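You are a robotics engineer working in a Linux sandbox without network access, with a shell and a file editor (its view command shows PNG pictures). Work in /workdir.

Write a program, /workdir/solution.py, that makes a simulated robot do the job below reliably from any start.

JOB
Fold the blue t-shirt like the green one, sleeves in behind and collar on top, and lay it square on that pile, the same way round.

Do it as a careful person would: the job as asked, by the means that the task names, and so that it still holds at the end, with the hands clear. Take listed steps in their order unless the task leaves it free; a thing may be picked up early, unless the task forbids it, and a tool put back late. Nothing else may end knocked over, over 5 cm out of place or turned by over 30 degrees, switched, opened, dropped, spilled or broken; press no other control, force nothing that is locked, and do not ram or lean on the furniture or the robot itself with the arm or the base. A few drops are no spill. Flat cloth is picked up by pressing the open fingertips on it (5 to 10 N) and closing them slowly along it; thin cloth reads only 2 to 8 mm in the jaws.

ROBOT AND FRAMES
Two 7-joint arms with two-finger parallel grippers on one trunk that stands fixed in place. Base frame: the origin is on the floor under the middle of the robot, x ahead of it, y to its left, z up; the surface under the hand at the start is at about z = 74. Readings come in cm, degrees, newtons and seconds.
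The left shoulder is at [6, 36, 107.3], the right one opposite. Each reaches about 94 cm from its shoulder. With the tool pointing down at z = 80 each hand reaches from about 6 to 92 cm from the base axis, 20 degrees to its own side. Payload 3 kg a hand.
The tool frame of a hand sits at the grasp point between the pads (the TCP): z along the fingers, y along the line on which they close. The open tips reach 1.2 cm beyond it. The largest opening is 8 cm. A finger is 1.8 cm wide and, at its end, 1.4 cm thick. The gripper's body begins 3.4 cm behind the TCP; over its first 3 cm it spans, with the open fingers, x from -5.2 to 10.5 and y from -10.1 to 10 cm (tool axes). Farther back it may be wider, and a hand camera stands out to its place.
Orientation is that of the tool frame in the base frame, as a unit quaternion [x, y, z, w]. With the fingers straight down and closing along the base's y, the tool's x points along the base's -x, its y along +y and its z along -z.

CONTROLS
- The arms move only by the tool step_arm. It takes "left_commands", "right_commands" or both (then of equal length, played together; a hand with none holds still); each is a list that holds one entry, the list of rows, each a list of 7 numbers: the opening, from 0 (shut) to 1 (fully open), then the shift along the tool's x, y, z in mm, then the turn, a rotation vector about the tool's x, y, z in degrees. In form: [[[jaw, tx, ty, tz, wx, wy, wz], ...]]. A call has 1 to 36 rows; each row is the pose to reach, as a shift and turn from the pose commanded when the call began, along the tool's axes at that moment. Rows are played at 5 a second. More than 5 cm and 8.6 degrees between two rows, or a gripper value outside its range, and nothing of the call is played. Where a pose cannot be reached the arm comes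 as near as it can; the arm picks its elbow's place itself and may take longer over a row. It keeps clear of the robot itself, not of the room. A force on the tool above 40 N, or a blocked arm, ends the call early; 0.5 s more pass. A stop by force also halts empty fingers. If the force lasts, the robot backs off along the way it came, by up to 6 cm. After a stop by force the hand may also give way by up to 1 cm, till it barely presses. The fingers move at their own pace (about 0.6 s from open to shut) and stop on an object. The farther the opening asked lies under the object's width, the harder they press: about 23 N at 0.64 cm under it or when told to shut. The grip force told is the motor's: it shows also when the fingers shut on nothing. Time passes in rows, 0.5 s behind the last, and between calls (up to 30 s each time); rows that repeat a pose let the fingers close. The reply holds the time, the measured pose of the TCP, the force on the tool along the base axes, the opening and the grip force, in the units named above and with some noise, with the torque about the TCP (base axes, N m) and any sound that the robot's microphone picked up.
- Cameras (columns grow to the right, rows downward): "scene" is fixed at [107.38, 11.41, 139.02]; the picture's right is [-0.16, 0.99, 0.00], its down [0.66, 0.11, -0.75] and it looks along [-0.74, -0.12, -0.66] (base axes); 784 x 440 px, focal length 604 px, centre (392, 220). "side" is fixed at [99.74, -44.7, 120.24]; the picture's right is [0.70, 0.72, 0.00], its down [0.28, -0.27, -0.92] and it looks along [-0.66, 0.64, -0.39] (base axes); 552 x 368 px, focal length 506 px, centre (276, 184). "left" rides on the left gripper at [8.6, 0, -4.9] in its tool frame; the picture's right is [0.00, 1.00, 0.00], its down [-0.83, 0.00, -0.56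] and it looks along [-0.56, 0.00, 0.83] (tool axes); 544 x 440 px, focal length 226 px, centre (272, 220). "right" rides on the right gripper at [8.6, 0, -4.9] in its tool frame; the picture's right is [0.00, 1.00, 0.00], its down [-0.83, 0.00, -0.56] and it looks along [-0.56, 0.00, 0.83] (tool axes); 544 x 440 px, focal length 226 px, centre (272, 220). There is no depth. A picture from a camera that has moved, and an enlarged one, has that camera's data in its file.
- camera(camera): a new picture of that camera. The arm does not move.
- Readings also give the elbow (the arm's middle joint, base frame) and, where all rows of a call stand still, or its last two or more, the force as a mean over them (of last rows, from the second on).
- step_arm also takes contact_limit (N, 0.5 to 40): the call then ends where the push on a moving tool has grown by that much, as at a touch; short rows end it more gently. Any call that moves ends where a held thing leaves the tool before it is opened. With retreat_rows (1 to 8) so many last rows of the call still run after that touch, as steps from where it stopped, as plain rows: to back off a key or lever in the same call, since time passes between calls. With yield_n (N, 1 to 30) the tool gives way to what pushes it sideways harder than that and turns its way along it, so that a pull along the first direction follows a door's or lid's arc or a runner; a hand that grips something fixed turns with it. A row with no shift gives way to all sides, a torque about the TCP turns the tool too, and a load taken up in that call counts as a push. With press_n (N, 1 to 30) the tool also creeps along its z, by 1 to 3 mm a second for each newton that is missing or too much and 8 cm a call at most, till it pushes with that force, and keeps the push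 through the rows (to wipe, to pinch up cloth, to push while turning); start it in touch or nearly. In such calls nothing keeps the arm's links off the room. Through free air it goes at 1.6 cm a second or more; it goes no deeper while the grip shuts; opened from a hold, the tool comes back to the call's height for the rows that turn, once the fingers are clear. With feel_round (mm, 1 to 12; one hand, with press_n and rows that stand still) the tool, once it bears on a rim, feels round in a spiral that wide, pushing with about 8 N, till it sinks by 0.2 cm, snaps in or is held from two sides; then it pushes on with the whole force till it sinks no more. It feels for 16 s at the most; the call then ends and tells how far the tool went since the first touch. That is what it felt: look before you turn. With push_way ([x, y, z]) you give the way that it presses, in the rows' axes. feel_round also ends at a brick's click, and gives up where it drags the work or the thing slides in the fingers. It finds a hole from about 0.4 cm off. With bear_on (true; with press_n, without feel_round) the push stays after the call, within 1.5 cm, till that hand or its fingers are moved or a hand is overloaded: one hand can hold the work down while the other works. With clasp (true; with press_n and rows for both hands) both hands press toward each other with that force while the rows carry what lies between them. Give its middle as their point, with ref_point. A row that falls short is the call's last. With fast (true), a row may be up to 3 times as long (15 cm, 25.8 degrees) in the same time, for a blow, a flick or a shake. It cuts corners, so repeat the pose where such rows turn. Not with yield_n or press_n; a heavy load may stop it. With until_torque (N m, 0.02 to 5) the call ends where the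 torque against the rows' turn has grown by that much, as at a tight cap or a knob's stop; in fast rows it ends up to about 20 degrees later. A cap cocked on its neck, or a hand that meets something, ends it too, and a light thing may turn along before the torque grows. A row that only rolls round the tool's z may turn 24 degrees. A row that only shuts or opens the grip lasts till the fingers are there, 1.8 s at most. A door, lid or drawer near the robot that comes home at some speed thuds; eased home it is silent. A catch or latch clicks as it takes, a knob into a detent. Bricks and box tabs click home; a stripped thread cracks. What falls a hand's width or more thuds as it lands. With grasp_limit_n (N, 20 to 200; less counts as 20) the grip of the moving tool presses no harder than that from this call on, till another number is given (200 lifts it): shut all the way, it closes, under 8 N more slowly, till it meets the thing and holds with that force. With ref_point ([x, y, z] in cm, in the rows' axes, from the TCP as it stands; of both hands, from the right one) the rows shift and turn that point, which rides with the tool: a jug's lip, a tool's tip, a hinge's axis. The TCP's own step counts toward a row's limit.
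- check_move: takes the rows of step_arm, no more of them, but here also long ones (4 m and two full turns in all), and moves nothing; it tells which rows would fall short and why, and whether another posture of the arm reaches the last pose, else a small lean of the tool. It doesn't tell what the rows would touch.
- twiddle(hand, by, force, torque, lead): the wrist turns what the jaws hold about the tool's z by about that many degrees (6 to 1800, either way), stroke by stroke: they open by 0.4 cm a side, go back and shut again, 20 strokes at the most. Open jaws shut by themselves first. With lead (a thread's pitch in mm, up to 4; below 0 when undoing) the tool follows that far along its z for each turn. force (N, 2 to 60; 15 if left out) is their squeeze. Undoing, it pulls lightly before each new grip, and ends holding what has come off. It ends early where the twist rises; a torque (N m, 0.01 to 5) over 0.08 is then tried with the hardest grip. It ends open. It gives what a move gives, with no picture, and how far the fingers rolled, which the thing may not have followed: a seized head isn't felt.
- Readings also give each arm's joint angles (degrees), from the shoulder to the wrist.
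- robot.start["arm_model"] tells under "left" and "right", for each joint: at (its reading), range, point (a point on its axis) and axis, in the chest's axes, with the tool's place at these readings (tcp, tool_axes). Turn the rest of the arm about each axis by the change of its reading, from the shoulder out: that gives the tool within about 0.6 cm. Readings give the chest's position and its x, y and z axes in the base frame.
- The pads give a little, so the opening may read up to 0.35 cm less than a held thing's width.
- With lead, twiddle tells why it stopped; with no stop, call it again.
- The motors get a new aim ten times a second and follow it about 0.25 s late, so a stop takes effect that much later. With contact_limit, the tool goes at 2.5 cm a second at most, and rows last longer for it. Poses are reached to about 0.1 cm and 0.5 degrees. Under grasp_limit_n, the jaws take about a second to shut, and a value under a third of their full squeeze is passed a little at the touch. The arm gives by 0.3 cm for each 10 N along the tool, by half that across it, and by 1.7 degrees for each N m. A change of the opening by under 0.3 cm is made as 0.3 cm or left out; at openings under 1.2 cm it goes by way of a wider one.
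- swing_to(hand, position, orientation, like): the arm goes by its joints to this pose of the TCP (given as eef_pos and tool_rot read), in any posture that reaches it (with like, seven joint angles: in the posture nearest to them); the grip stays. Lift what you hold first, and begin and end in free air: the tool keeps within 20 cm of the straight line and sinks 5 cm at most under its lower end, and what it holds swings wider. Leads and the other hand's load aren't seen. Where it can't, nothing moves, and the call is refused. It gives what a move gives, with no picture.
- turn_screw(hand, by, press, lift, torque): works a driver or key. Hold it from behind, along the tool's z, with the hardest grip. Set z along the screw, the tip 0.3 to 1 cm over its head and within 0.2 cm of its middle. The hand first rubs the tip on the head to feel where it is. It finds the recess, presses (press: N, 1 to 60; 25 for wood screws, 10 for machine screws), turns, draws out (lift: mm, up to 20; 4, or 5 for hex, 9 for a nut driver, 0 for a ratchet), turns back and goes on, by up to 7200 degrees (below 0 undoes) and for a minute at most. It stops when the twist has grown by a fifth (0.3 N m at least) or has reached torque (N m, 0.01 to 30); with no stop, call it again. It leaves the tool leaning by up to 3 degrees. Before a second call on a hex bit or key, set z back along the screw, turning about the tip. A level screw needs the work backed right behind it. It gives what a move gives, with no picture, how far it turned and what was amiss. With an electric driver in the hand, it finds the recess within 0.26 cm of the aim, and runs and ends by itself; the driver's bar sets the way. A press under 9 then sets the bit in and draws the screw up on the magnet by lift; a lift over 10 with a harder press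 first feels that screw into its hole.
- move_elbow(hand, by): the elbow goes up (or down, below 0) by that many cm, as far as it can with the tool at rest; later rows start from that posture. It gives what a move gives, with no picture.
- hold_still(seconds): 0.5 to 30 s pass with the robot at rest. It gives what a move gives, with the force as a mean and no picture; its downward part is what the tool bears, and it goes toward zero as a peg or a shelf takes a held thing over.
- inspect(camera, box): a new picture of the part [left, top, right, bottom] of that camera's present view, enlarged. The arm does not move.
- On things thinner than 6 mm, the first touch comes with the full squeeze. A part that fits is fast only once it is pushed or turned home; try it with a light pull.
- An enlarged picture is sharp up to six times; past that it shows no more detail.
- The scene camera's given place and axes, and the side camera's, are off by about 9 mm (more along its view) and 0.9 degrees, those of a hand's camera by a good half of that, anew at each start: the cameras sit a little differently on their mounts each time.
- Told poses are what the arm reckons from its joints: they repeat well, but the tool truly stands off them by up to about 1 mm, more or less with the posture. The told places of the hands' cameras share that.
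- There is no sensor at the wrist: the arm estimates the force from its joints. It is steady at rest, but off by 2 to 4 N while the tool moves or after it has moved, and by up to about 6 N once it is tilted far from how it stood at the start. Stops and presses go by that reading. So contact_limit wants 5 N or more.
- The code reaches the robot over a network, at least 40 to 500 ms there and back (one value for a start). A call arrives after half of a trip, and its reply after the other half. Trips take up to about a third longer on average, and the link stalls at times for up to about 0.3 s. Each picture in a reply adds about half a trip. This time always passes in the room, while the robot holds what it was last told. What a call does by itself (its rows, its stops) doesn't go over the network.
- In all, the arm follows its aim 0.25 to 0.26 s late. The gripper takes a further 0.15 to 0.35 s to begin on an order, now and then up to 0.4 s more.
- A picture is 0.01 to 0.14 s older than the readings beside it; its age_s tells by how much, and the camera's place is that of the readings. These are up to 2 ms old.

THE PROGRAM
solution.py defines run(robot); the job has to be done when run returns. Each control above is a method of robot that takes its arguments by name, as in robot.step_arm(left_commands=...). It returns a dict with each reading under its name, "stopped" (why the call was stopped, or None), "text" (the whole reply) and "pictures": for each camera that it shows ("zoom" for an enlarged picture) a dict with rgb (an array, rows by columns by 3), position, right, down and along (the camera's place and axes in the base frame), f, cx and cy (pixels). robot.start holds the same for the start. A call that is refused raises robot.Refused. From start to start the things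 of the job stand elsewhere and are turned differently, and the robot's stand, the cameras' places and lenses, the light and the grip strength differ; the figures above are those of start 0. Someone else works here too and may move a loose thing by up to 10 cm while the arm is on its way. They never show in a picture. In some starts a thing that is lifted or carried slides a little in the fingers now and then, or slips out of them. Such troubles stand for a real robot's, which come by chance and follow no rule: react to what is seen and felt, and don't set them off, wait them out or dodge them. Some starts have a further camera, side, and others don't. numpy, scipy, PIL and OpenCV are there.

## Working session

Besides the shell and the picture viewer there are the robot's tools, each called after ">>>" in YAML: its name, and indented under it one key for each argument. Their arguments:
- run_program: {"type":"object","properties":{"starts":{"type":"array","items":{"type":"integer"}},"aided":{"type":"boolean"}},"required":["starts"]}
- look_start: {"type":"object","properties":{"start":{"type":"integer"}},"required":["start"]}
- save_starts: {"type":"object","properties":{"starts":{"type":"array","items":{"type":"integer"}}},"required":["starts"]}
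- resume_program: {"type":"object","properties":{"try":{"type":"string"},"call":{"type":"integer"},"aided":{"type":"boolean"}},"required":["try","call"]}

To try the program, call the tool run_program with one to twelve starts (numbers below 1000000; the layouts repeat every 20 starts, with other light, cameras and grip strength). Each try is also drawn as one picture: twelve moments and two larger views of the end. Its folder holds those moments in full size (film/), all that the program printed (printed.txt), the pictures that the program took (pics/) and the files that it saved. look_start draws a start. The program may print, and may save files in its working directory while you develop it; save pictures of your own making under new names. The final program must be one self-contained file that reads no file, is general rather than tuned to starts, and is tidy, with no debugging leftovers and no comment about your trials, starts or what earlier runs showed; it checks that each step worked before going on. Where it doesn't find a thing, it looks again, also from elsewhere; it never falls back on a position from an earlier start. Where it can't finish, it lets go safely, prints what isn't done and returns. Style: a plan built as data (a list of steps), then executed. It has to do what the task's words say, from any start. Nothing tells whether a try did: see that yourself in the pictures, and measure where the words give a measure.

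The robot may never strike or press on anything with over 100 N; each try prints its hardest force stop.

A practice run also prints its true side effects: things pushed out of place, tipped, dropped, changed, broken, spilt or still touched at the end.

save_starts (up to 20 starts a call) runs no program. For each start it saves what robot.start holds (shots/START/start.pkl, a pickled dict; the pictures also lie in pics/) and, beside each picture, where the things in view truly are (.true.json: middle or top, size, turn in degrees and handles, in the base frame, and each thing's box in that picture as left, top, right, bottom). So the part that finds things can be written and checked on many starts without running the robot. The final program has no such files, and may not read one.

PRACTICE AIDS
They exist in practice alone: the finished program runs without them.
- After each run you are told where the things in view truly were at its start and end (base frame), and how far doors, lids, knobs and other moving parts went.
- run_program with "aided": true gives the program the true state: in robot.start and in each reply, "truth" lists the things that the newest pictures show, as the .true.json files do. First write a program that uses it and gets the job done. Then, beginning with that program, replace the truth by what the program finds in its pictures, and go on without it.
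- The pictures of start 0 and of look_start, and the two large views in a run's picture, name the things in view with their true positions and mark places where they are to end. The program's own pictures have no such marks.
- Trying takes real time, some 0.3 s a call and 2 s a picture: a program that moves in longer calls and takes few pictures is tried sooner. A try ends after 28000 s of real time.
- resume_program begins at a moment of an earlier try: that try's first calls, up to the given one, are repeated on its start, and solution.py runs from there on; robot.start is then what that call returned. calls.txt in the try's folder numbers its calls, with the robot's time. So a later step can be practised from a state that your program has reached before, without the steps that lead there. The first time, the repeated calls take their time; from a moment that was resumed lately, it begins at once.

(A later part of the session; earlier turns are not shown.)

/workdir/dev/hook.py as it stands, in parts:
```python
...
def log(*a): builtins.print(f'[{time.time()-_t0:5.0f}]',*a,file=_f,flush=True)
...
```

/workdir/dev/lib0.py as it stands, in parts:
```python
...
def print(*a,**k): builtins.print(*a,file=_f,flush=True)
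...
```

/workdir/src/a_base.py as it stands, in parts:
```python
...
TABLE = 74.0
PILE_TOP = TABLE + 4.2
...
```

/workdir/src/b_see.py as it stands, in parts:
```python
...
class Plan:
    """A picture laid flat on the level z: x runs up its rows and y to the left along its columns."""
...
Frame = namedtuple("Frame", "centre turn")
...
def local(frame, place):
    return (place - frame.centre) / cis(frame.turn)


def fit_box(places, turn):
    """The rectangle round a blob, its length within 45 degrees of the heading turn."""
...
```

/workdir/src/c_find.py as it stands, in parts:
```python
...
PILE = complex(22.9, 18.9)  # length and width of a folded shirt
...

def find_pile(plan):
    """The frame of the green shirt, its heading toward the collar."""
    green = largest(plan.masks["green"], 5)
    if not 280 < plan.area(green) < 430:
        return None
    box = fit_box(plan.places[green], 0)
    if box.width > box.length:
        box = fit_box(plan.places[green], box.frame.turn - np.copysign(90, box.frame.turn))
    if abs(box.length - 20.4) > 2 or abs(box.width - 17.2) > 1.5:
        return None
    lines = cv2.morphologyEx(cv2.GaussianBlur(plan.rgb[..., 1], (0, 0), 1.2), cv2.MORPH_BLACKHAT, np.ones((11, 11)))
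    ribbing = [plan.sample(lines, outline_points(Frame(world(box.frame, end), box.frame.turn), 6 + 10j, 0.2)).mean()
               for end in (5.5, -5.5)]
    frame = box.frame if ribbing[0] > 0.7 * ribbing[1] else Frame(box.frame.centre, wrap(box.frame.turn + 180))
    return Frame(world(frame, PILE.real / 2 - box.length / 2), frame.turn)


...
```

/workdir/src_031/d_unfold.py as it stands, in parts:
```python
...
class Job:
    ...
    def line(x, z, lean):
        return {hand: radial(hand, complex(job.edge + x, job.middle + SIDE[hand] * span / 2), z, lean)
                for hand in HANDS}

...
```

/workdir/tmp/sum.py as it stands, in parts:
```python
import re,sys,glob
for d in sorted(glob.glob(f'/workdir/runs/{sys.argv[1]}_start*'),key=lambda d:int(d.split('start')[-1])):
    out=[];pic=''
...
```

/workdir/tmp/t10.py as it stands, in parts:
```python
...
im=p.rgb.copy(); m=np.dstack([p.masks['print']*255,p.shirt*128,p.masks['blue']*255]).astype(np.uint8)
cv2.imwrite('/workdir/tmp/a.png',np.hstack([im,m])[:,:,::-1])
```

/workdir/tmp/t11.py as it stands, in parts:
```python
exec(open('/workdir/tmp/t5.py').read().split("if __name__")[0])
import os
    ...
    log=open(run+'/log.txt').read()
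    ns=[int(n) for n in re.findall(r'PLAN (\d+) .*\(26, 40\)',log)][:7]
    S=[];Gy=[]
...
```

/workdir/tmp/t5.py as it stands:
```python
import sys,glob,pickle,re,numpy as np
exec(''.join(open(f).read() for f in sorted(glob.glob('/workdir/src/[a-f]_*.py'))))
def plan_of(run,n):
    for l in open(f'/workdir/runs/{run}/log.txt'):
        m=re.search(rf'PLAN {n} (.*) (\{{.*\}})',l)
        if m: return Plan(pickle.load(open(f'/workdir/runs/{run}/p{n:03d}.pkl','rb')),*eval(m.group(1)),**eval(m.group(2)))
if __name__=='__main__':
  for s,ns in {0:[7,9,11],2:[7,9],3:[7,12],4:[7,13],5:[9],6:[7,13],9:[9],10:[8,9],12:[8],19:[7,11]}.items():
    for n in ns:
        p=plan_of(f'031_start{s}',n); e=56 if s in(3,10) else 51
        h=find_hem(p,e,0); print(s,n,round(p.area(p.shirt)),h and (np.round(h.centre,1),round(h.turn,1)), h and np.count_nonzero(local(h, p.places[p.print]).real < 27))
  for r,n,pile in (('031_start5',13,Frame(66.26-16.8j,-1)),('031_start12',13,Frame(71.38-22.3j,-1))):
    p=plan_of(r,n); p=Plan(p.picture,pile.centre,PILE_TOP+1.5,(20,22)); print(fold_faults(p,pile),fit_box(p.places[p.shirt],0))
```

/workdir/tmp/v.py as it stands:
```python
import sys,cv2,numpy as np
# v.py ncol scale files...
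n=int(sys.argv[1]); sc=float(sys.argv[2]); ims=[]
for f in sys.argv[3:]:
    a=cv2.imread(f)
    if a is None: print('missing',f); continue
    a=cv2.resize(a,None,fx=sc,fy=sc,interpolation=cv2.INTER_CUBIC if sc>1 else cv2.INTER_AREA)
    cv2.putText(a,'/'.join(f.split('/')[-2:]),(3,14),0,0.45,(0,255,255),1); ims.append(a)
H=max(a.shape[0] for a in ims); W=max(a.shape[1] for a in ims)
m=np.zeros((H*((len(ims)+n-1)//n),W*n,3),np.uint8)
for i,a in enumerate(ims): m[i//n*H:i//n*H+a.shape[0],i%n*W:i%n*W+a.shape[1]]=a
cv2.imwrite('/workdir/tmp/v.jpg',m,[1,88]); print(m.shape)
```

```bash
cd /workdir; python tmp/sum.py 034; F=""; for s in 40 43 45 47 48 53 54 55 56 57 58; do n=$(grep -B3 "SEE fold_faults" runs/034_start$s/log.txt | grep -o "PLAN [0-9]*" | tail -1 | cut -d' ' -f2); F="$F runs/034_start$s/plan$(printf %03d $n).png"; done; python tmp/v.py 4 2.2 $F
```

```text
034_start40 tl.44 tl.44 tl.49 >38 tl.34 tl.34 tl.52 >35 tl.42 tl.42 tl.70 tl.39 tl.39 tl.34 >40 tl.34 tl.34 tl.47 >38 tl.34 tl.34 tl.62 tl.42 tl.42 tl.74 tl.34 tl.34 tl.62 >21 tl.37 tl.37 tl.82 tl.42 tl.42 tl.54 >34 tl.33 tl.33 tl.65 tl.34 tl.34 tl.62 tl.42 tl.42 tl.32 >39 tl.40 tl.40 tl.56 >41 tl.34 tl.34 tl.42 >45 tr.40 tr.40 tr.44 [fit25 0.58] Sl.46/r.37 Sl.36/r.37 Sl.85/r.40 [hem26+] Ml.50/r.39 Ml.30/r.39 Ml.41/r.34 TOWARD [body29+] Hl.48/r.40 Hl.18/r.40 Hl.38/r.40 [half30+] [half32+] Pl.29/r.30 Pl.29/r.30 Pl.76/r.72 [neat34 []] [ 3666] END
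034_start43 tl.40 tl.40 tl.40 >37 tl.38 tl.38 tl.38 >45 tr.40 tr.40 tr.38 [fit6 0.49] Sl.50/r.38 Sl.30/r.38 Sl.40/r.35 [hem7+] Ml.53/r.38 Ml.22/r.38 Ml.38/r.40 TOWARD [body10+] Hl.50/r.45 Hl.40/r.45 Hl.38/r.40 [half11+] [half13+] Pl.28/r.30 Pl.28/r.30 Pl.70/r.82 [neat15 []] [ 1899] END
034_start45 tl.39 tl.39 tl.63 >38 tl.39 tl.39 tl.40 >35 tl.39 tl.39 tl.43 >45 tr.39 tr.39 tr.63 [fit7 0.75] Sl.46/r.39 Sl.36/r.39 Sl.46/r.40 [hem8+] Ml.52/r.42 Ml.42/r.42 Ml.33/r.33 [body10+] Hl.49/r.42 Hl.19/r.42 Hl.40/r.36 [half11+] [half13+] Pl.28/r.31 Pl.28/r.31 Pl.53/r.59 [neat15 []] [ 2002] END
034_start47 tl.39 tl.39 tl.42 >38 tl.41 tl.41 tl.40 >46 tr.39 tr.39 tr.39 [fit6 0.42] Sl.46/r.40 Sl.35/r.40 Sl.39/r.42 [hem7+] Ml.49/r.42 Ml.39/r.42 Ml.36/r.39 TOWARD [body8+] Hl.38/r.39 Hl.38/r.39 Hl.39/r.39 [half9+] [half11+] Pl.30/r.27 Pl.30/r.27 Pl.77/r.69 [neat13 []] [ 1785] END
034_start48 tl.41 tl.41 tl.47 >36 tl.37 tl.37 tl.43 >34 tl.45 tl.45 tl.39 >46 tr.41 tr.41 tr.39 [fit7 0.65] Sl.52/r.41 Sl.33/r.41 Sl.39/r.43 [hem8+] Ml.52/r.45 Ml.45/r.45 Ml.55/r.31 [body10-] FAIL(the shirt does not lie flat with its print up) [fit11 0.99] Sl.45/r.41 Sl.37/r.41 Sl.31/r.51 [hem12+] Ml.52/r.41 Ml.33/r.41 Ml.39/r.43 [body14+] Hl.52/r.37 Hl.13/r.37 Hl.35/r.35 [half15+] [half17+] Pl.26/r.26 Pl.26/r.26 Pl.70/r.82 [neat19 []] [ 2500] END
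034_start50 tl.38 tl.38 tl.41 >37 tl.41 tl.41 tl.70 tl.41 tl.41 tl.67 tl.38 tl.38 tl.61 >23 tl.38 tl.38 tl.49 >39 tl.38 tl.38 tl.46 >43 tr.41 tr.41 tr.29 [fit12 0.61] Sl.47/r.35 Sl.38/r.35 Sl.61/r.41 [hem13+] Ml.41/r.38 Ml.41/r.38 Ml.43/r.38 [body15+] Hl.47/r.41 Hl.35/r.41 Hl.43/r.41 [half16+] [half18+] Pl.25/r.28 Pl.25/r.28 Pl.81/r.52 [neat20 ['its size is off']] FAIL(the shirt does not lie neatly on the pile: its size is off) [half21-] FAIL(the shirt is not folded in half neatly) clear_piler.41 clear_piler.41 clear_piler.49 tl.52 tl.44 tl.41 >36 tl.41 tl.41 tl.38 >42 tl.38 tl.38 tl.41 >41 tl.41 tl.41 tl.67 tl.38 tl.38 tl.64 tl.35 tl.35 tl.29 >38 tl.38 tl.38 tl.43 >32 tl.41 tl.41 tl.67 tl.38 tl.38 tl.38 >41 tl.38 tl.38 tl.38 >40 tl.38 tl.38 tl.41 >42 tl.41 tl.41 tl.70 tl.41 tl.41 tl.46 >37 tl.44 tl.44 tl.52 >35 tl.41 tl.41 tl.38 FAIL(the shirt stays tangled) tl.38 tl.38 tl.41 >41 tl.41 tl.41 tl.46 >42 tl.35 tl.35 tl.38 >38 tl.26 tl.26 tl.38 >39 tl.38 tl.38 tl.41 >37 tl.38 tl.38 [ 6033] Traceback (most r [ 6033] END
034_start53 tl.40 tl.40 tl.44 >37 tl.44 tl.44 tl.48 >42 tl.37 tl.37 tl.37 >41 tl.37 tl.37 tl.59 tl.40 tl.40 tl.44 >34 tl.33 tl.33 tl.48 >38 tl.40 tl.40 tl.44 >40 tl.37 tl.37 tl.63 tl.33 tl.33 tl.26 >43 tl.37 tl.37 tl.41 >46 tr.37 tr.37 tr.41 [fit16 0.55] Sl.48/r.44 Sl.18/r.44 Sl.48/r.44 [hem17+] Ml.44/r.40 Ml.37/r.40 Ml.41/r.44 TOWARD [body18+] Hl.48/r.40 Hl.37/r.40 Hl.44/r.41 [half19+] [half21+] Pl.33/r.29 Pl.33/r.29 Pl.74/r.81 [neat23 []] [ 3195] END
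034_start54 tl.40 tl.40 tl.54 >38 tl.33 tl.33 tl.53 >46 tr.35 tr.35 tr.63 [fit6 0.51] Sl.52/r.40 Sl.32/r.42 Sl.46/r.53 [hem7+] Ml.45/r.44 Ml.35/r.44 Ml.46/r.36 TOWARD [body8+] Hl.44/r.40 Hl.44/r.40 Hl.37/r.36 [half9+] [half11+] Pl.29/r.30 Pl.29/r.29 Pl.87/r.61 [neat13 []] [ 1784] END
034_start55 tl.41 tl.41 tl.65 >38 tl.33 tl.33 tl.42 >34 tl.41 tl.41 tl.68 tl.41 tl.41 tl.72 tl.41 tl.41 tl.61 >40 tl.41 tl.41 tl.46 >34 tl.33 tl.33 tl.46 >38 tl.26 tl.26 tl.34 >46 tr.41 tr.41 tr.23 [fit14 0.47] Sl.48/r.45 Sl.37/r.45 Sl.46/r.42 [hem15+] Ml.48/r.41 Ml.37/r.41 Ml.42/r.42 [body17+] Hl.45/r.41 Hl.37/r.41 Hl.42/r.46 [half18+] [half20+] Pl.24/r.24 Pl.24/r.24 Pl.84/r.80 [neat22 []] [ 2602] END
034_start56 tl.44 tl.44 tl.41 >37 tl.39 tl.39 tl.41 >36 tl.40 tl.40 tl.19 >50 tr.39 tr.39 tr.37 [fit7 0.26] Sl.51/r.40 Sl.40/r.40 Sl.39/r.44 [hem8+] Ml.49/r.40 Ml.39/r.40 Ml.39/r.39 TOWARD [body9+] Hl.51/r.39 Hl.51/r.39 Hl.41/r.37 [half10+] [half12+] Pl.30/r.30 Pl.30/r.30 Pl.77/r.58 [neat14 []] [ 1792] END
034_start57 tl.41 tl.41 tl.49 >38 tl.37 tl.37 tl.42 >44 tr.41 tr.41 tr.47 [fit6 0.68] Sl.54/r.41 Sl.24/r.41 Sl.42/r.44 [hem7+] Ml.54/r.41 Ml.35/r.41 Ml.40/r.42 TOWARD [body10+] Hl.48/r.41 Hl.18/r.41 Hl.42/r.42 [half11+] [half13+] Pl.32/r.30 Pl.32/r.30 Pl.57/r.59 [neat15 []] [ 1670] END
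034_start58 tl.39 tl.39 tl.44 >37 tl.35 tl.35 tl.48 >34 tl.25 tl.25 tl.75 tl.35 tl.35 tl.41 >40 tl.42 tl.42 tl.37 >36 tl.42 tl.42 tl.71 tl.42 tl.42 tl.48 >31 tl.39 tl.39 tl.65 tl.35 tl.35 tl.75 tl.25 tl.25 tl.31 >32 tl.39 tl.39 tl.41 >41 tl.39 tl.39 tl.44 >37 tl.42 tl.42 tl.48 >34 tl.35 tl.35 tl.68 tl.39 tl.39 tl.41 >35 tl.39 tl.39 tl.44 FAIL(the shirt stays tangled) tl.35 tl.35 tl.34 >43 tr.45 tr.45 tr.44 [fit29 0.74] Sl.39/r.35 Sl.39/r.35 Sl.41/r.41 [hem30+] Ml.52/r.42 Ml.42/r.42 Ml.41/r.37 TOWARD [body33+] Hl.49/r.39 Hl.39/r.39 Hl.41/r.37 [half34+] [half36+] Pl.30/r.30 Pl.30/r.30 Pl.61/r.68 [neat38 []] [ 4344] END
(1320, 1936, 3)
```

View /workdir/tmp/v.jpg

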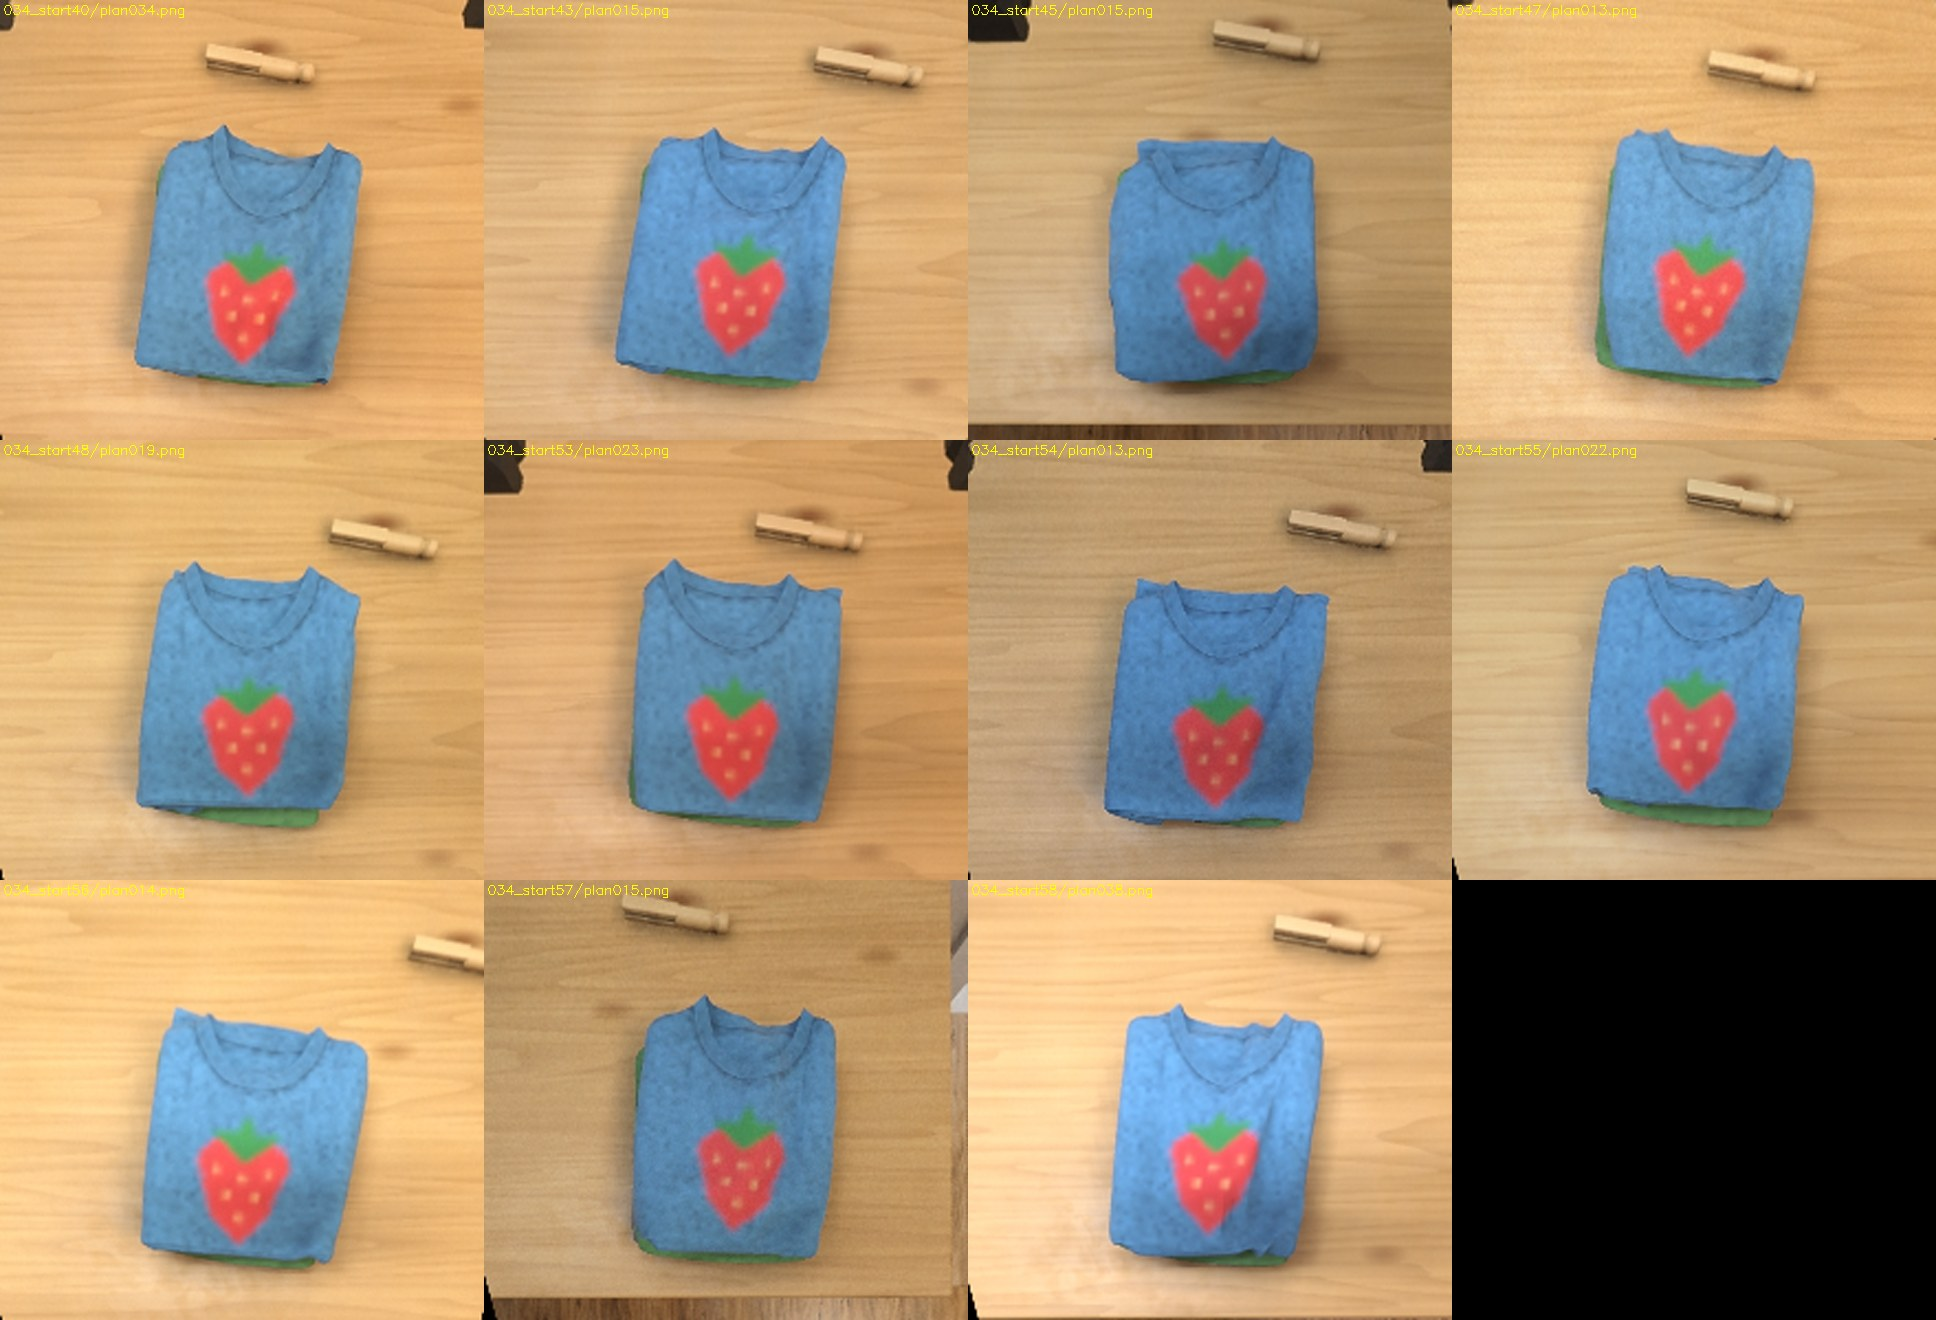

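```bash
cd /workdir; cat > tmp/meas.py <<'E'
exec(open('/workdir/tmp/t5.py').read().split("if __name__")[0])
import os
for run in sorted(glob.glob(f'/workdir/runs/{sys.argv[1]}_start*')):
    pile=None
    for l in open(run+'/log.txt'):
        m=re.search(r'PLAN (\d+)',l)
        if m: n=int(m.group(1))
        if 'SEE find_pile' in l and 'None' not in l:
            a,b=l.split('find_pile')[1].strip()[1:-1].rsplit(' ',1); pile=Frame(complex(a),float(b))
        if 'SEE fold_faults' in l:
            p=plan_of(os.path.basename(run),n)
            for z in (PILE_TOP+1.5,):
                p=Plan(p.picture,pile.centre+3,z,(20,22)); pl=p.places[p.shirt]; box=fit_box(pl,pile.turn)
                op,ob=local(pile,pl),local(box.frame,pl)
                e=np.r_[np.percentile(op.real,[0.3,99.7]),np.percentile(op.imag,[0.3,99.7])]
                out=np.maximum(abs(ob.real)-box.length/2,abs(ob.imag)-box.width/2)
                print(os.path.basename(run),n,'turn %.1f'%(box.frame.turn-pile.turn),'box %.1f x %.1f'%(box.length,box.width),'ext',np.diff(e)[::2].round(1),'edges out',(abs(e)-np.repeat([PILE.real,PILE.imag],2)/2).round(1),'stick %.1f'%np.percentile(out,99.9),'front %.1f'%local(box.frame,p.places[p.print]).imag.mean())
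E
python tmp/meas.py 034; python tmp/meas.py 033; cat shots/0/pics/*right.true.json 2>/dev/null | head -60; python tmp/v.py 3 1.6 runs/034_start50/plan015.png runs/034_start50/plan018.png runs/034_start50/plan020.png
```

```text
034_start40 34 turn -2.5 box 21.1 x 17.8 ext [21.6 18. ] edges out [-0.1 -1.2  0.1 -1. ] stick 0.8 front -0.5
034_start43 15 turn -3.0 box 21.1 x 18.2 ext [21.6 18.4] edges out [-0.4 -0.9  0.2 -0.7] stick 1.0 front -1.1
034_start45 15 turn 0.0 box 21.1 x 18.1 ext [21.6 18.4] edges out [-0.1 -1.2 -0.  -0.4] stick 0.5 front -0.9
034_start47 13 turn 1.5 box 20.7 x 17.8 ext [21.1 18. ] edges out [-0.5 -1.3  0.5 -1.3] stick 0.7 front 0.4
034_start48 19 turn 1.0 box 21.0 x 18.2 ext [22.1 18.3] edges out [-0.4 -0.4  0.2 -0.8] stick 0.8 front -0.4
034_start50 20 turn -2.5 box 19.9 x 17.6 ext [20.2 17.9] edges out [-0.7 -2.1 -0.1 -0.9] stick 0.6 front -0.7
034_start53 23 turn 1.5 box 21.3 x 17.8 ext [21.8 18. ] edges out [-0.4 -0.8  0.3 -1.2] stick 0.8 front 0.0
034_start54 13 turn 1.0 box 21.0 x 18.3 ext [21.7 18.3] edges out [ 0.5 -1.7  0.2 -0.8] stick 0.6 front -0.6
034_start55 22 turn 0.0 box 20.4 x 18.2 ext [20.9 18.3] edges out [-1.2 -0.8 -0.5 -0.1] stick 0.5 front -0.0
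034_start56 14 turn -0.5 box 20.9 x 18.3 ext [21.2 18.6] edges out [-0.3 -1.4  0.8 -1.1] stick 0.4 front 0.4
034_start57 15 turn -3.5 box 21.4 x 17.5 ext [22.1 17.8] edges out [-0.7 -0.1  0.1 -1.2] stick 0.9 front -0.9
034_start58 38 turn -1.0 box 21.3 x 17.5 ext [22.1 17.7] edges out [-0.2 -0.7 -0.2 -1.1] stick 0.7 front -0.3
033_start21 37 turn 1.0 box 21.2 x 18.6 ext [22. 19.] edges out [ 0.2 -1.   0.2 -0.1] stick 0.7 front -2.2
033_start22 44 turn -0.5 box 20.9 x 18.3 ext [21.5 18.5] edges out [ 0.1 -1.6  0.6 -1. ] stick 0.6 front -1.1
033_start39 22 turn -2.0 box 21.0 x 17.9 ext [21.3 18. ] edges out [-0.7 -0.9  0.2 -1.1] stick 0.6 front -0.9
{"time_s": 0.0, "things": [{"name": "blue t-shirt", "centre": [68.2, 2.8, 76.6], "corners": [[56.6, 4.1, 74.5], [63.6, -6.2, 77.1], [79.7, -4.3, 74.7], [69.4, 14.2, 74.8]], "top_z": 81.3, "own_corners": [[70.1, 2.5, 74.1], [65.6, 7.4, 74.1], [62.8, 10.6, 74.5], [76.1, -3.2, 74.1]], "lies_open": 0.24, "neck": [66.0, 14.0, 74.1], "box": [339, 136, 480, 253]}, {"name": "folded green t-shirt", "centre": [67.4, -37.0, 77.1], "size": [18.9, 22.9, 2.1], "yaw": -96.0, "tilt": 0, "foot_top_z": [76.1, 78.2], "box": [111, 136, 229, 253]}, {"name": "folded grey t-shirt", "centre": [68.4, -37.3, 75.0], "size": [18.9, 22.9, 2.1], "yaw": -99.0, "tilt": 0, "foot_top_z": [73.8, 76.2], "box": [136, 135, 233, 245]}]}(416, 1920, 3)
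```

View /workdir/tmp/v.jpg

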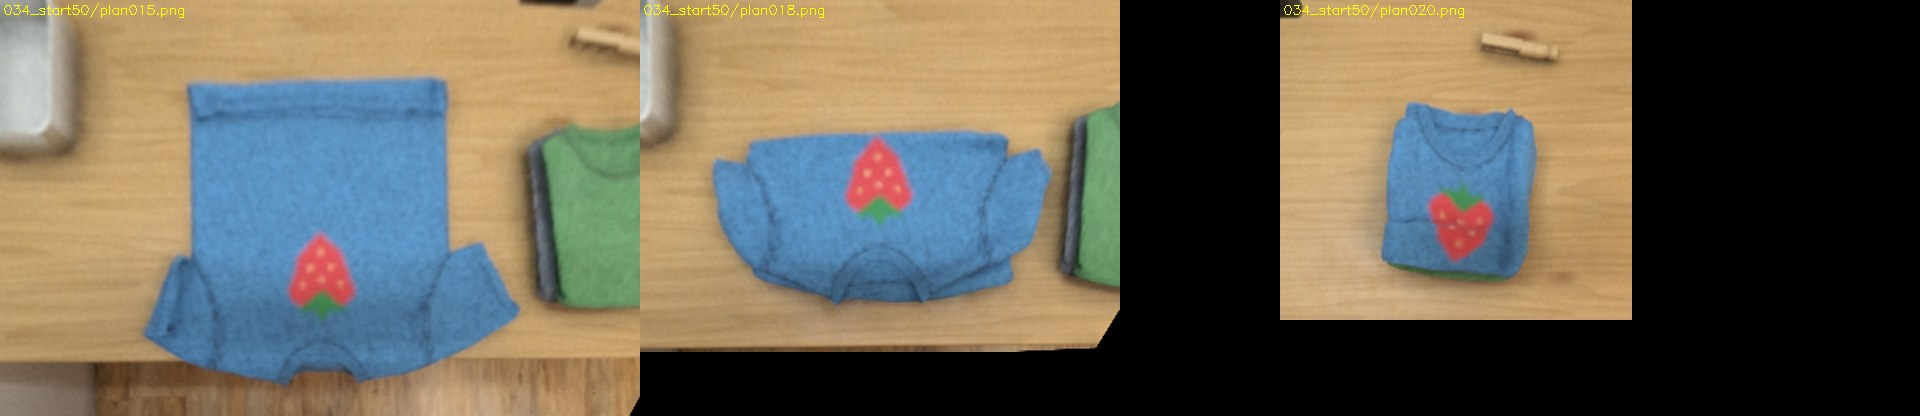

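View /workdir/runs/034_start45/film.png

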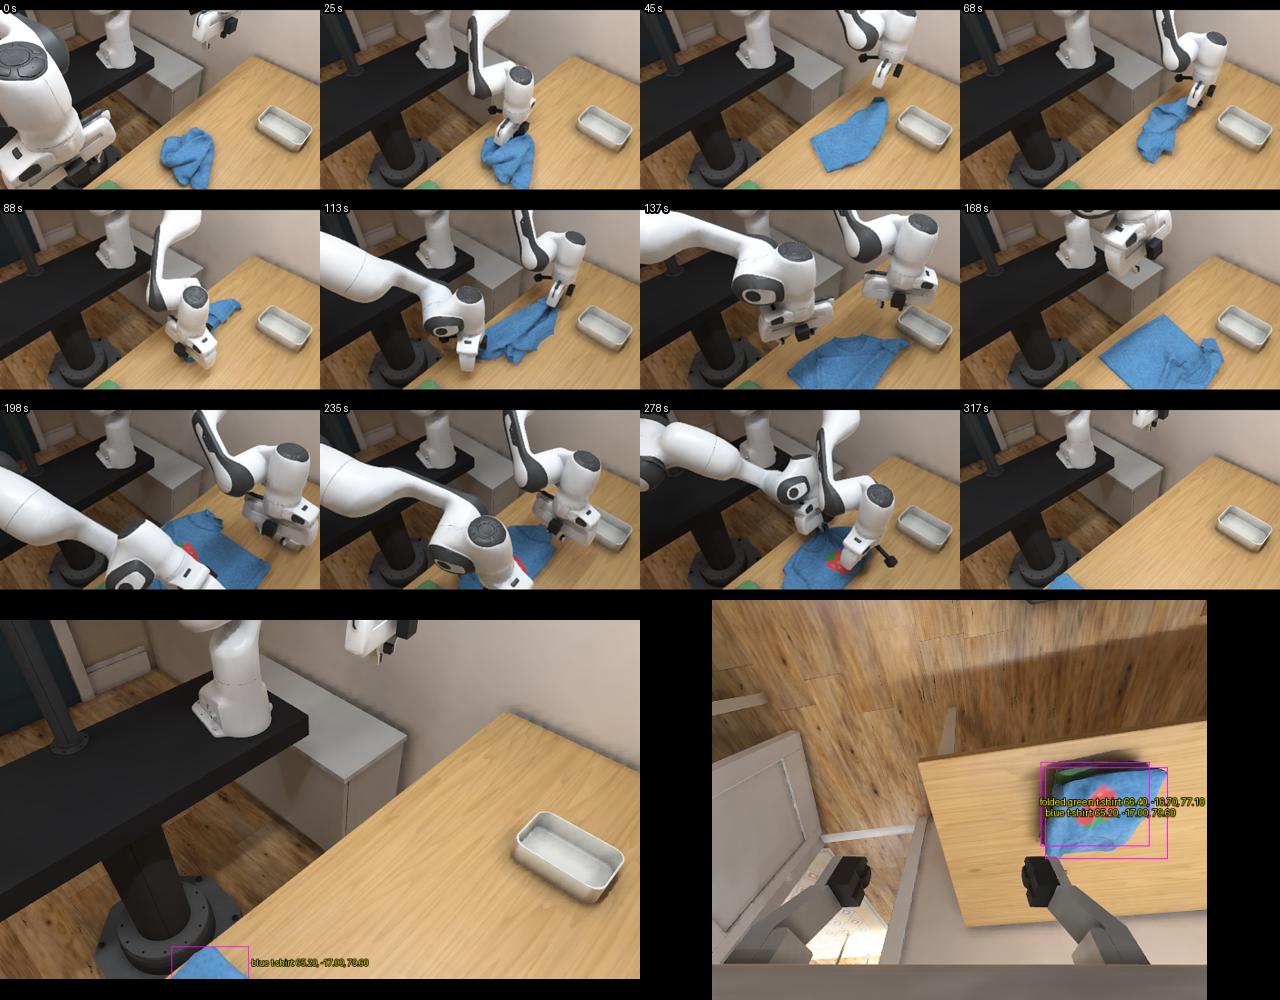

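>>> look_start:
  start: 11

```text
clock: 0.0
left_eef_pos: [62.92, -1.2, 108.03]
left_tool_rot: [0.0, 1.0, 0.0, 0.0]
left_force: [0.0, 0.0, 0.0]
left_ft_torque: [0.0, 0.0, 0.0]
left_gripper_width: 8.0
left_gripper_force: 0.1
left_joint angles: [28.5, 23.6, 5.8, 84.9, -2.4, 71.7, 34.5]
left_elbow: [23.3, 25.68, 133.01]
right_eef_pos: [35.04, -51.7, 104.6]
right_tool_rot: [0.0, 1.0, 0.0, 0.0]
right_force: [0.0, 0.0, 0.0]
right_ft_torque: [0.0, 0.0, 0.0]
right_gripper_width: 8.0
right_gripper_force: 0.1
right_joint angles: [-30.2, -38.6, 1.8, 158.2, 1.3, 60.3, -29.5]
right_elbow: [-5.3, -29.09, 137.22]
chest position: [-0.02, -0.01, 107.31]
chest axes: [[1.0, 0.0, 0.0], [0.0, 1.0, 0.0], [0.0, 0.0, 1.0]]
pictures: runs/035_start11/pics/000_scene.png, runs/035_start11/pics/000_right.png, runs/035_start11/pics/000_left.png, runs/035_start11/pics/000_side.png
```

```bash
cd /workdir; cp -r src src_034; ls shots/11/pics; for f in shots/11/pics/*.true.json; do echo $f; cat $f; echo; done; python - <<'E'
import pickle,numpy as np
s=pickle.load(open('/workdir/shots/11/start.pkl','rb'))
for k,v in s.items():
    if k not in('pictures','text','arm_model'): print(k,v)
for k,p in s['pictures'].items(): print(k,{a:b for a,b in p.items() if a!='rgb'})
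E
```

```text
000_left.json
000_left.png
000_left.true.json
000_right.json
000_right.png
000_right.true.json
000_scene.json
000_scene.png
000_scene.true.json
000_side.json
000_side.png
000_side.true.json
shots/11/pics/000_left.true.json
{"time_s": 0.0, "things": [{"name": "blue t-shirt", "centre": [50.5, -47.7, 76.6], "corners": [[40.7, -45.2, 77.1], [46.2, -60.5, 74.7], [61.8, -46.3, 74.8], [49.1, -36.1, 74.5]], "top_z": 81.3, "own_corners": [[50.6, -49.6, 74.1], [54.4, -44.1, 74.1], [56.8, -40.6, 74.5], [46.5, -56.8, 74.1]], "lies_open": 0.24, "neck": [60.9, -42.9, 74.1], "box": [0, 83, 31, 115]}, {"name": "folded green t-shirt", "centre": [21.7, -77.9, 77.1], "size": [18.9, 22.9, 2.1], "yaw": -119.0, "tilt": 0, "foot_top_z": [76.1, 78.2]}, {"name": "folded grey t-shirt", "centre": [23.2, -77.7, 75.0], "size": [18.9, 22.9, 2.1], "yaw": -122.0, "tilt": 0, "foot_top_z": [73.8, 76.2]}]}
shots/11/pics/000_right.true.json
{"time_s": 0.0, "things": [{"name": "blue t-shirt", "centre": [50.5, -47.7, 76.6], "corners": [[40.7, -45.2, 77.1], [46.2, -60.5, 74.7], [61.8, -46.3, 74.8], [49.1, -36.1, 74.5]], "top_z": 81.3, "own_corners": [[50.6, -49.6, 74.1], [54.4, -44.1, 74.1], [56.8, -40.6, 74.5], [46.5, -56.8, 74.1]], "lies_open": 0.24, "neck": [60.9, -42.9, 74.1], "box": [222, 183, 356, 281]}, {"name": "folded green t-shirt", "centre": [21.7, -77.9, 77.1], "size": [18.9, 22.9, 2.1], "yaw": -119.0, "tilt": 0, "foot_top_z": [76.1, 78.2], "box": [0, 0, 126, 138]}, {"name": "folded grey t-shirt", "centre": [23.2, -77.7, 75.0], "size": [18.9, 22.9, 2.1], "yaw": -122.0, "tilt": 0, "foot_top_z": [73.8, 76.2], "box": [86, 0, 147, 141]}]}
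shots/11/pics/000_scene.true.json
{"time_s": 0.0, "things": [{"name": "blue t-shirt", "centre": [50.5, -47.7, 76.6], "corners": [[40.7, -45.2, 77.1], [46.2, -60.5, 74.7], [61.8, -46.3, 74.8], [49.1, -36.1, 74.5]], "top_z": 81.3, "own_corners": [[50.6, -49.6, 74.1], [54.4, -44.1, 74.1], [56.8, -40.6, 74.5], [46.5, -56.8, 74.1]], "lies_open": 0.24, "neck": [60.9, -42.9, 74.1], "box": [130, 286, 302, 424]}, {"name": "folded green t-shirt", "centre": [21.7, -77.9, 77.1], "size": [18.9, 22.9, 2.1], "yaw": -119.0, "tilt": 0, "foot_top_z": [76.1, 78.2], "box": [0, 201, 136, 287]}, {"name": "folded grey t-shirt", "centre": [23.2, -77.7, 75.0], "size": [18.9, 22.9, 2.1], "yaw": -122.0, "tilt": 0, "foot_top_z": [73.8, 76.2], "box": [0, 226, 140, 301]}]}
shots/11/pics/000_side.true.json
{"time_s": 0.0, "things": [{"name": "blue t-shirt", "centre": [50.5, -47.7, 76.6], "corners": [[40.7, -45.2, 77.1], [46.2, -60.5, 74.7], [61.8, -46.3, 74.8], [49.1, -36.1, 74.5]], "top_z": 81.3, "own_corners": [[50.6, -49.6, 74.1], [54.4, -44.1, 74.1], [56.8, -40.6, 74.5], [46.5, -56.8, 74.1]], "lies_open": 0.24, "neck": [60.9, -42.9, 74.1], "box": [310, 255, 477, 368]}, {"name": "folded green t-shirt", "centre": [21.7, -77.9, 77.1], "size": [18.9, 22.9, 2.1], "yaw": -119.0, "tilt": 0, "foot_top_z": [76.1, 78.2]}, {"name": "folded grey t-shirt", "centre": [23.2, -77.7, 75.0], "size": [18.9, 22.9, 2.1], "yaw": -122.0, "tilt": 0, "foot_top_z": [73.8, 76.2]}]}
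stopped None
clock 0.0
left_eef_pos [62.92, -1.2, 108.03]
left_tool_rot [0.0, 1.0, 0.0, 0.0]
left_force [0.0, 0.0, 0.0]
left_ft_torque [0.0, 0.0, 0.0]
left_gripper_width 8.0
left_gripper_force 0.1
left_joint angles [28.5, 23.6, 5.8, 84.9, -2.4, 71.7, 34.5]
left_elbow [23.3, 25.68, 133.01]
right_eef_pos [35.04, -51.7, 104.6]
right_tool_rot [0.0, 1.0, 0.0, 0.0]
right_force [0.0, 0.0, 0.0]
right_ft_torque [0.0, 0.0, 0.0]
right_gripper_width 8.0
right_gripper_force 0.1
right_joint angles [-30.2, -38.6, 1.8, 158.2, 1.3, 60.3, -29.5]
right_elbow [-5.3, -29.09, 137.22]
chest position [-0.02, -0.01, 107.31]
chest axes [[1.0, 0.0, 0.0], [0.0, 1.0, 0.0], [0.0, 0.0, 1.0]]
scene {'position': array([112.46, -29.75, 138.17]), 'right': array([0.1121, 0.9937, 0.    ]), 'down': array([ 0.5476, -0.0618, -0.8344]), 'along': array([-0.8292,  0.0935, -0.5511]), 'f': 604.4, 'cx': 392.0, 'cy': 220.0, 'age_s': 0.074}
right {'position': array([ 26.45, -51.72, 109.49]), 'right': array([2.e-04, 1.e+00, 4.e-04]), 'down': array([ 8.265e-01, -4.000e-04,  5.630e-01]), 'along': array([ 5.630e-01,  3.000e-04, -8.265e-01]), 'f': 225.7, 'cx': 272.0, 'cy': 220.0, 'age_s': 0.051}
left {'position': array([ 54.31,  -1.15, 112.88]), 'right': array([ 3.e-04,  1.e+00, -0.e+00]), 'down': array([ 8.264e-01, -3.000e-04,  5.630e-01]), 'along': array([ 5.630e-01, -2.000e-04, -8.264e-01]), 'f': 225.7, 'cx': 272.0, 'cy': 220.0, 'age_s': 0.024}
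side {'position': array([ -8.66, -74.02, 108.31]), 'right': array([ 0.6123, -0.7907,  0.    ]), 'down': array([-0.1838, -0.1423, -0.9726]), 'along': array([ 0.769 ,  0.5955, -0.2324]), 'f': 505.5, 'cx': 276.0, 'cy': 184.0, 'age_s': 0.06}
```

```bash
cd /workdir; P=runs/035_start11/pics; python tmp/v.py 2 1.2 $P/000_scene.png $P/000_side.png $P/000_left.png $P/000_right.png
```

```text
(1056, 1882, 3)
```

View /workdir/tmp/v.jpg

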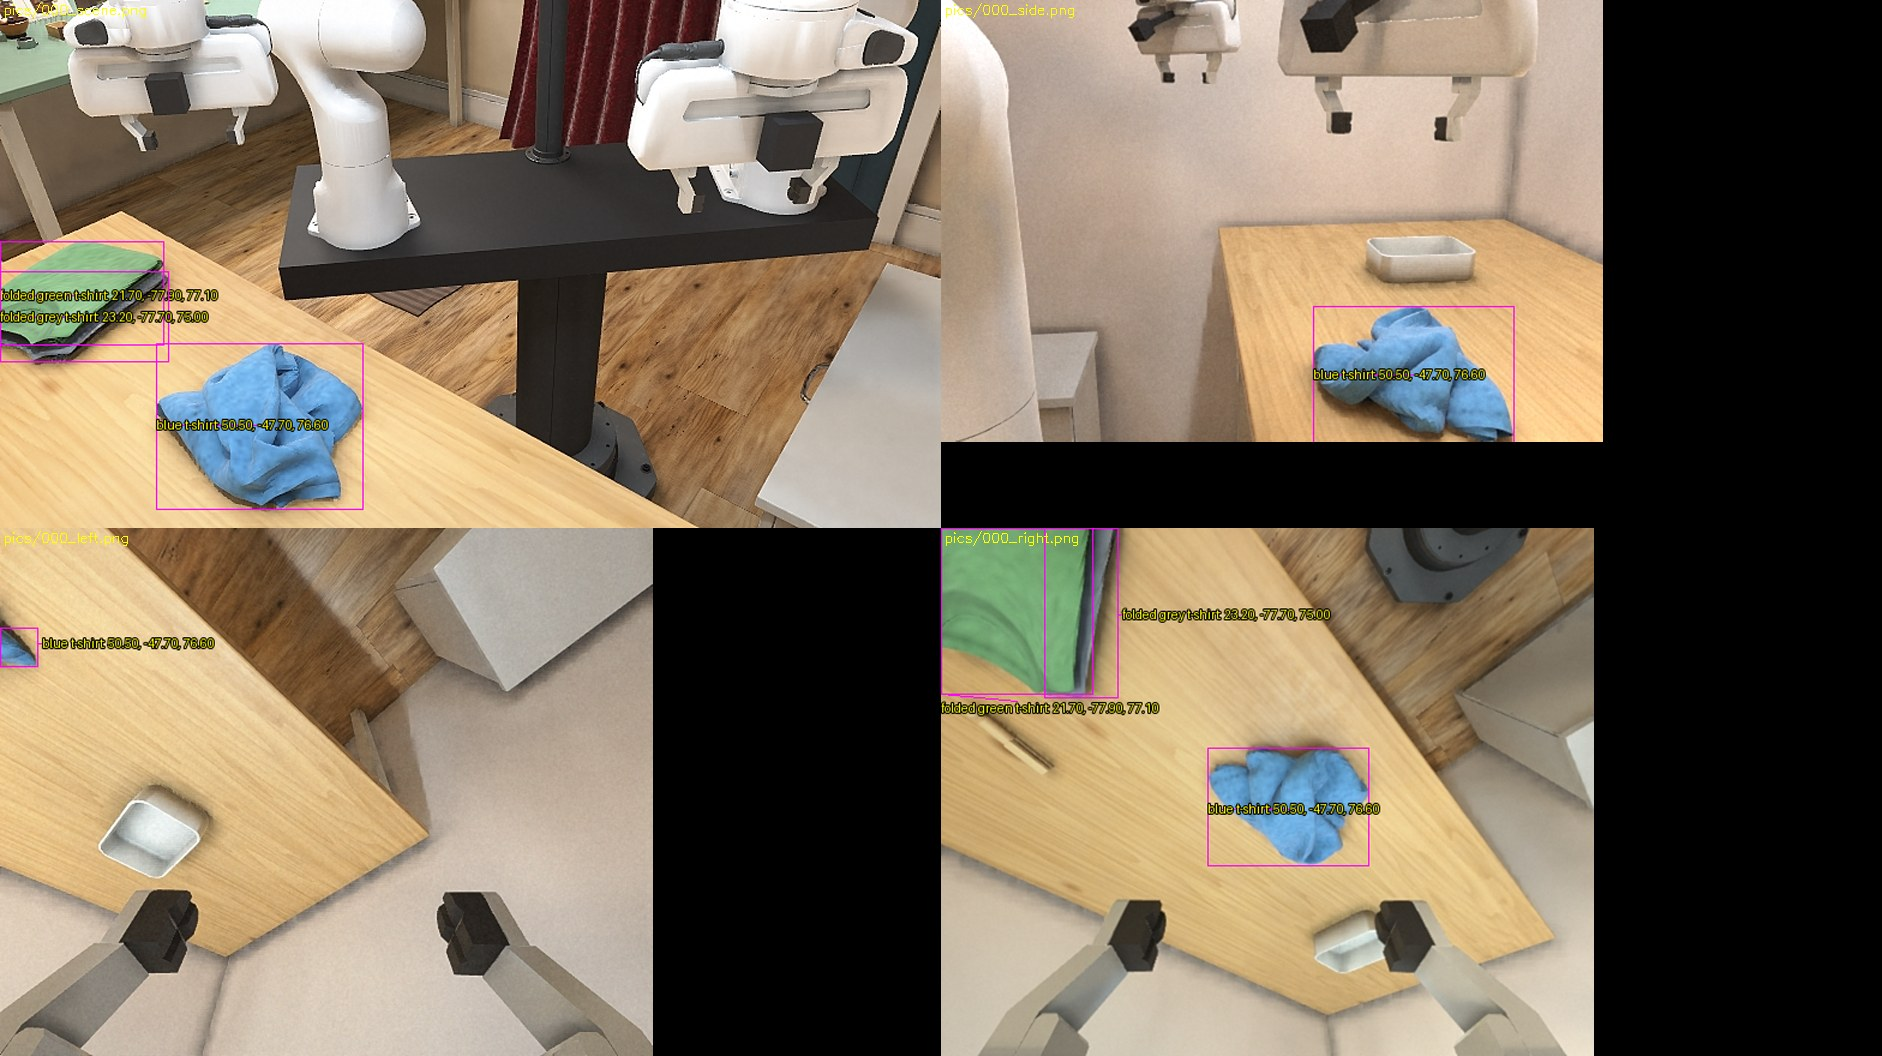

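```bash
cd /workdir; cat dev/dry.py; cat > tmp/t12.py <<'E'
exec(open('/workdir/tmp/t5.py').read().split("if __name__")[0])
s=pickle.load(open('/workdir/shots/11/start.pkl','rb'))
def turned(p,a):
    R=Rotation.from_euler('z',-a,degrees=True)
    return dict(p,**{k:R.apply(np.array(p[k],float)) for k in('position','right','down','along')})
ims=[]
for h in ('right','left'):
    p=Plan(turned(s['pictures'][h],-45),75+10j,TABLE,(45,85)); im=np.ascontiguousarray(p.rgb[:,:,::-1])
    for x in range(30,121,10): cv2.line(im,(0,int((120-x)*5)),(850,int((120-x)*5)),(0,0,0),1); cv2.putText(im,str(x),(2,int((120-x)*5)-2),0,0.4,(0,0,255))
    for y in range(-70,96,10): cv2.line(im,(int((95-y)*5),0),(int((95-y)*5),450),(0,0,0),1); cv2.putText(im,str(y),(int((95-y)*5)+2,30),0,0.4,(0,0,255))
    ims.append(im)
cv2.imwrite('/workdir/tmp/a.png',np.vstack(ims))
E
python tmp/t12.py; python tmp/v.py 1 1.5 tmp/a.png
```

```text
def at(place, z): return np.array([place.real, place.imag, max(z,TABLE+11)], float)
def _pinch(self, spots, surface=TABLE, *a):
    self.move({hand: [Way(at(place, surface + 12), rot, 0.0)] for hand, (place, rot) in spots.items()})
Rig.pinch=_pinch; Rig.require_hold=lambda *a:None; Rig.width=lambda self,h:0.7
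def release(rig,hands,z=None,jaw=0.5): rig.move({h:[Way(rig.point(h)+5*UP,within_reach(h,rig.point(h)+5*UP,rig.aim[h][1]),jaw)] for h in hands})
Job.is_clear=lambda *a:True
def run(robot):
  try:
    job=Job(robot); survey(job); log('MIDDLE',job.middle)
    def attempt(name,f):
        log('TRY',name)
        try: f()
        except Failed:
            for h in HANDS:
                with suppress(Failed): job.rest(h)
    def hem():
        spots={h:Grip(flat(p.point),p.rot) for h,p in cross_ways(Frame(complex(job.edge+5,job.middle),0),3.4,TABLE+2,14).items()}
        approach(job,spots); take(job,spots)
    attempt('toward',lambda:(hem(),lay_toward_robot(job,28)))
    attempt('edge',lambda:(hem(),draw_over_edge(job,28,min(35,87-job.edge),True)))
    job.pile0=job.pile
    for collar,x in ((-180,86),(0,42)):
        job.pile=job.pile0; job.collar=collar; job.shirt=Frame(complex(x,job.middle),collar+3)
        job.rest('left'); job.rest('right')
        attempt('half',lambda:fold_in_half(job))
        job.pile=arc(job.pile,*working_place(job.pile)); job.shirt=parking_place(job)
        job.look(job.pile.centre)
        attempt('pile',lambda:lay_on_pile(job))
  except Exception: log(traceback.format_exc())
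(1350, 1275, 3)
```

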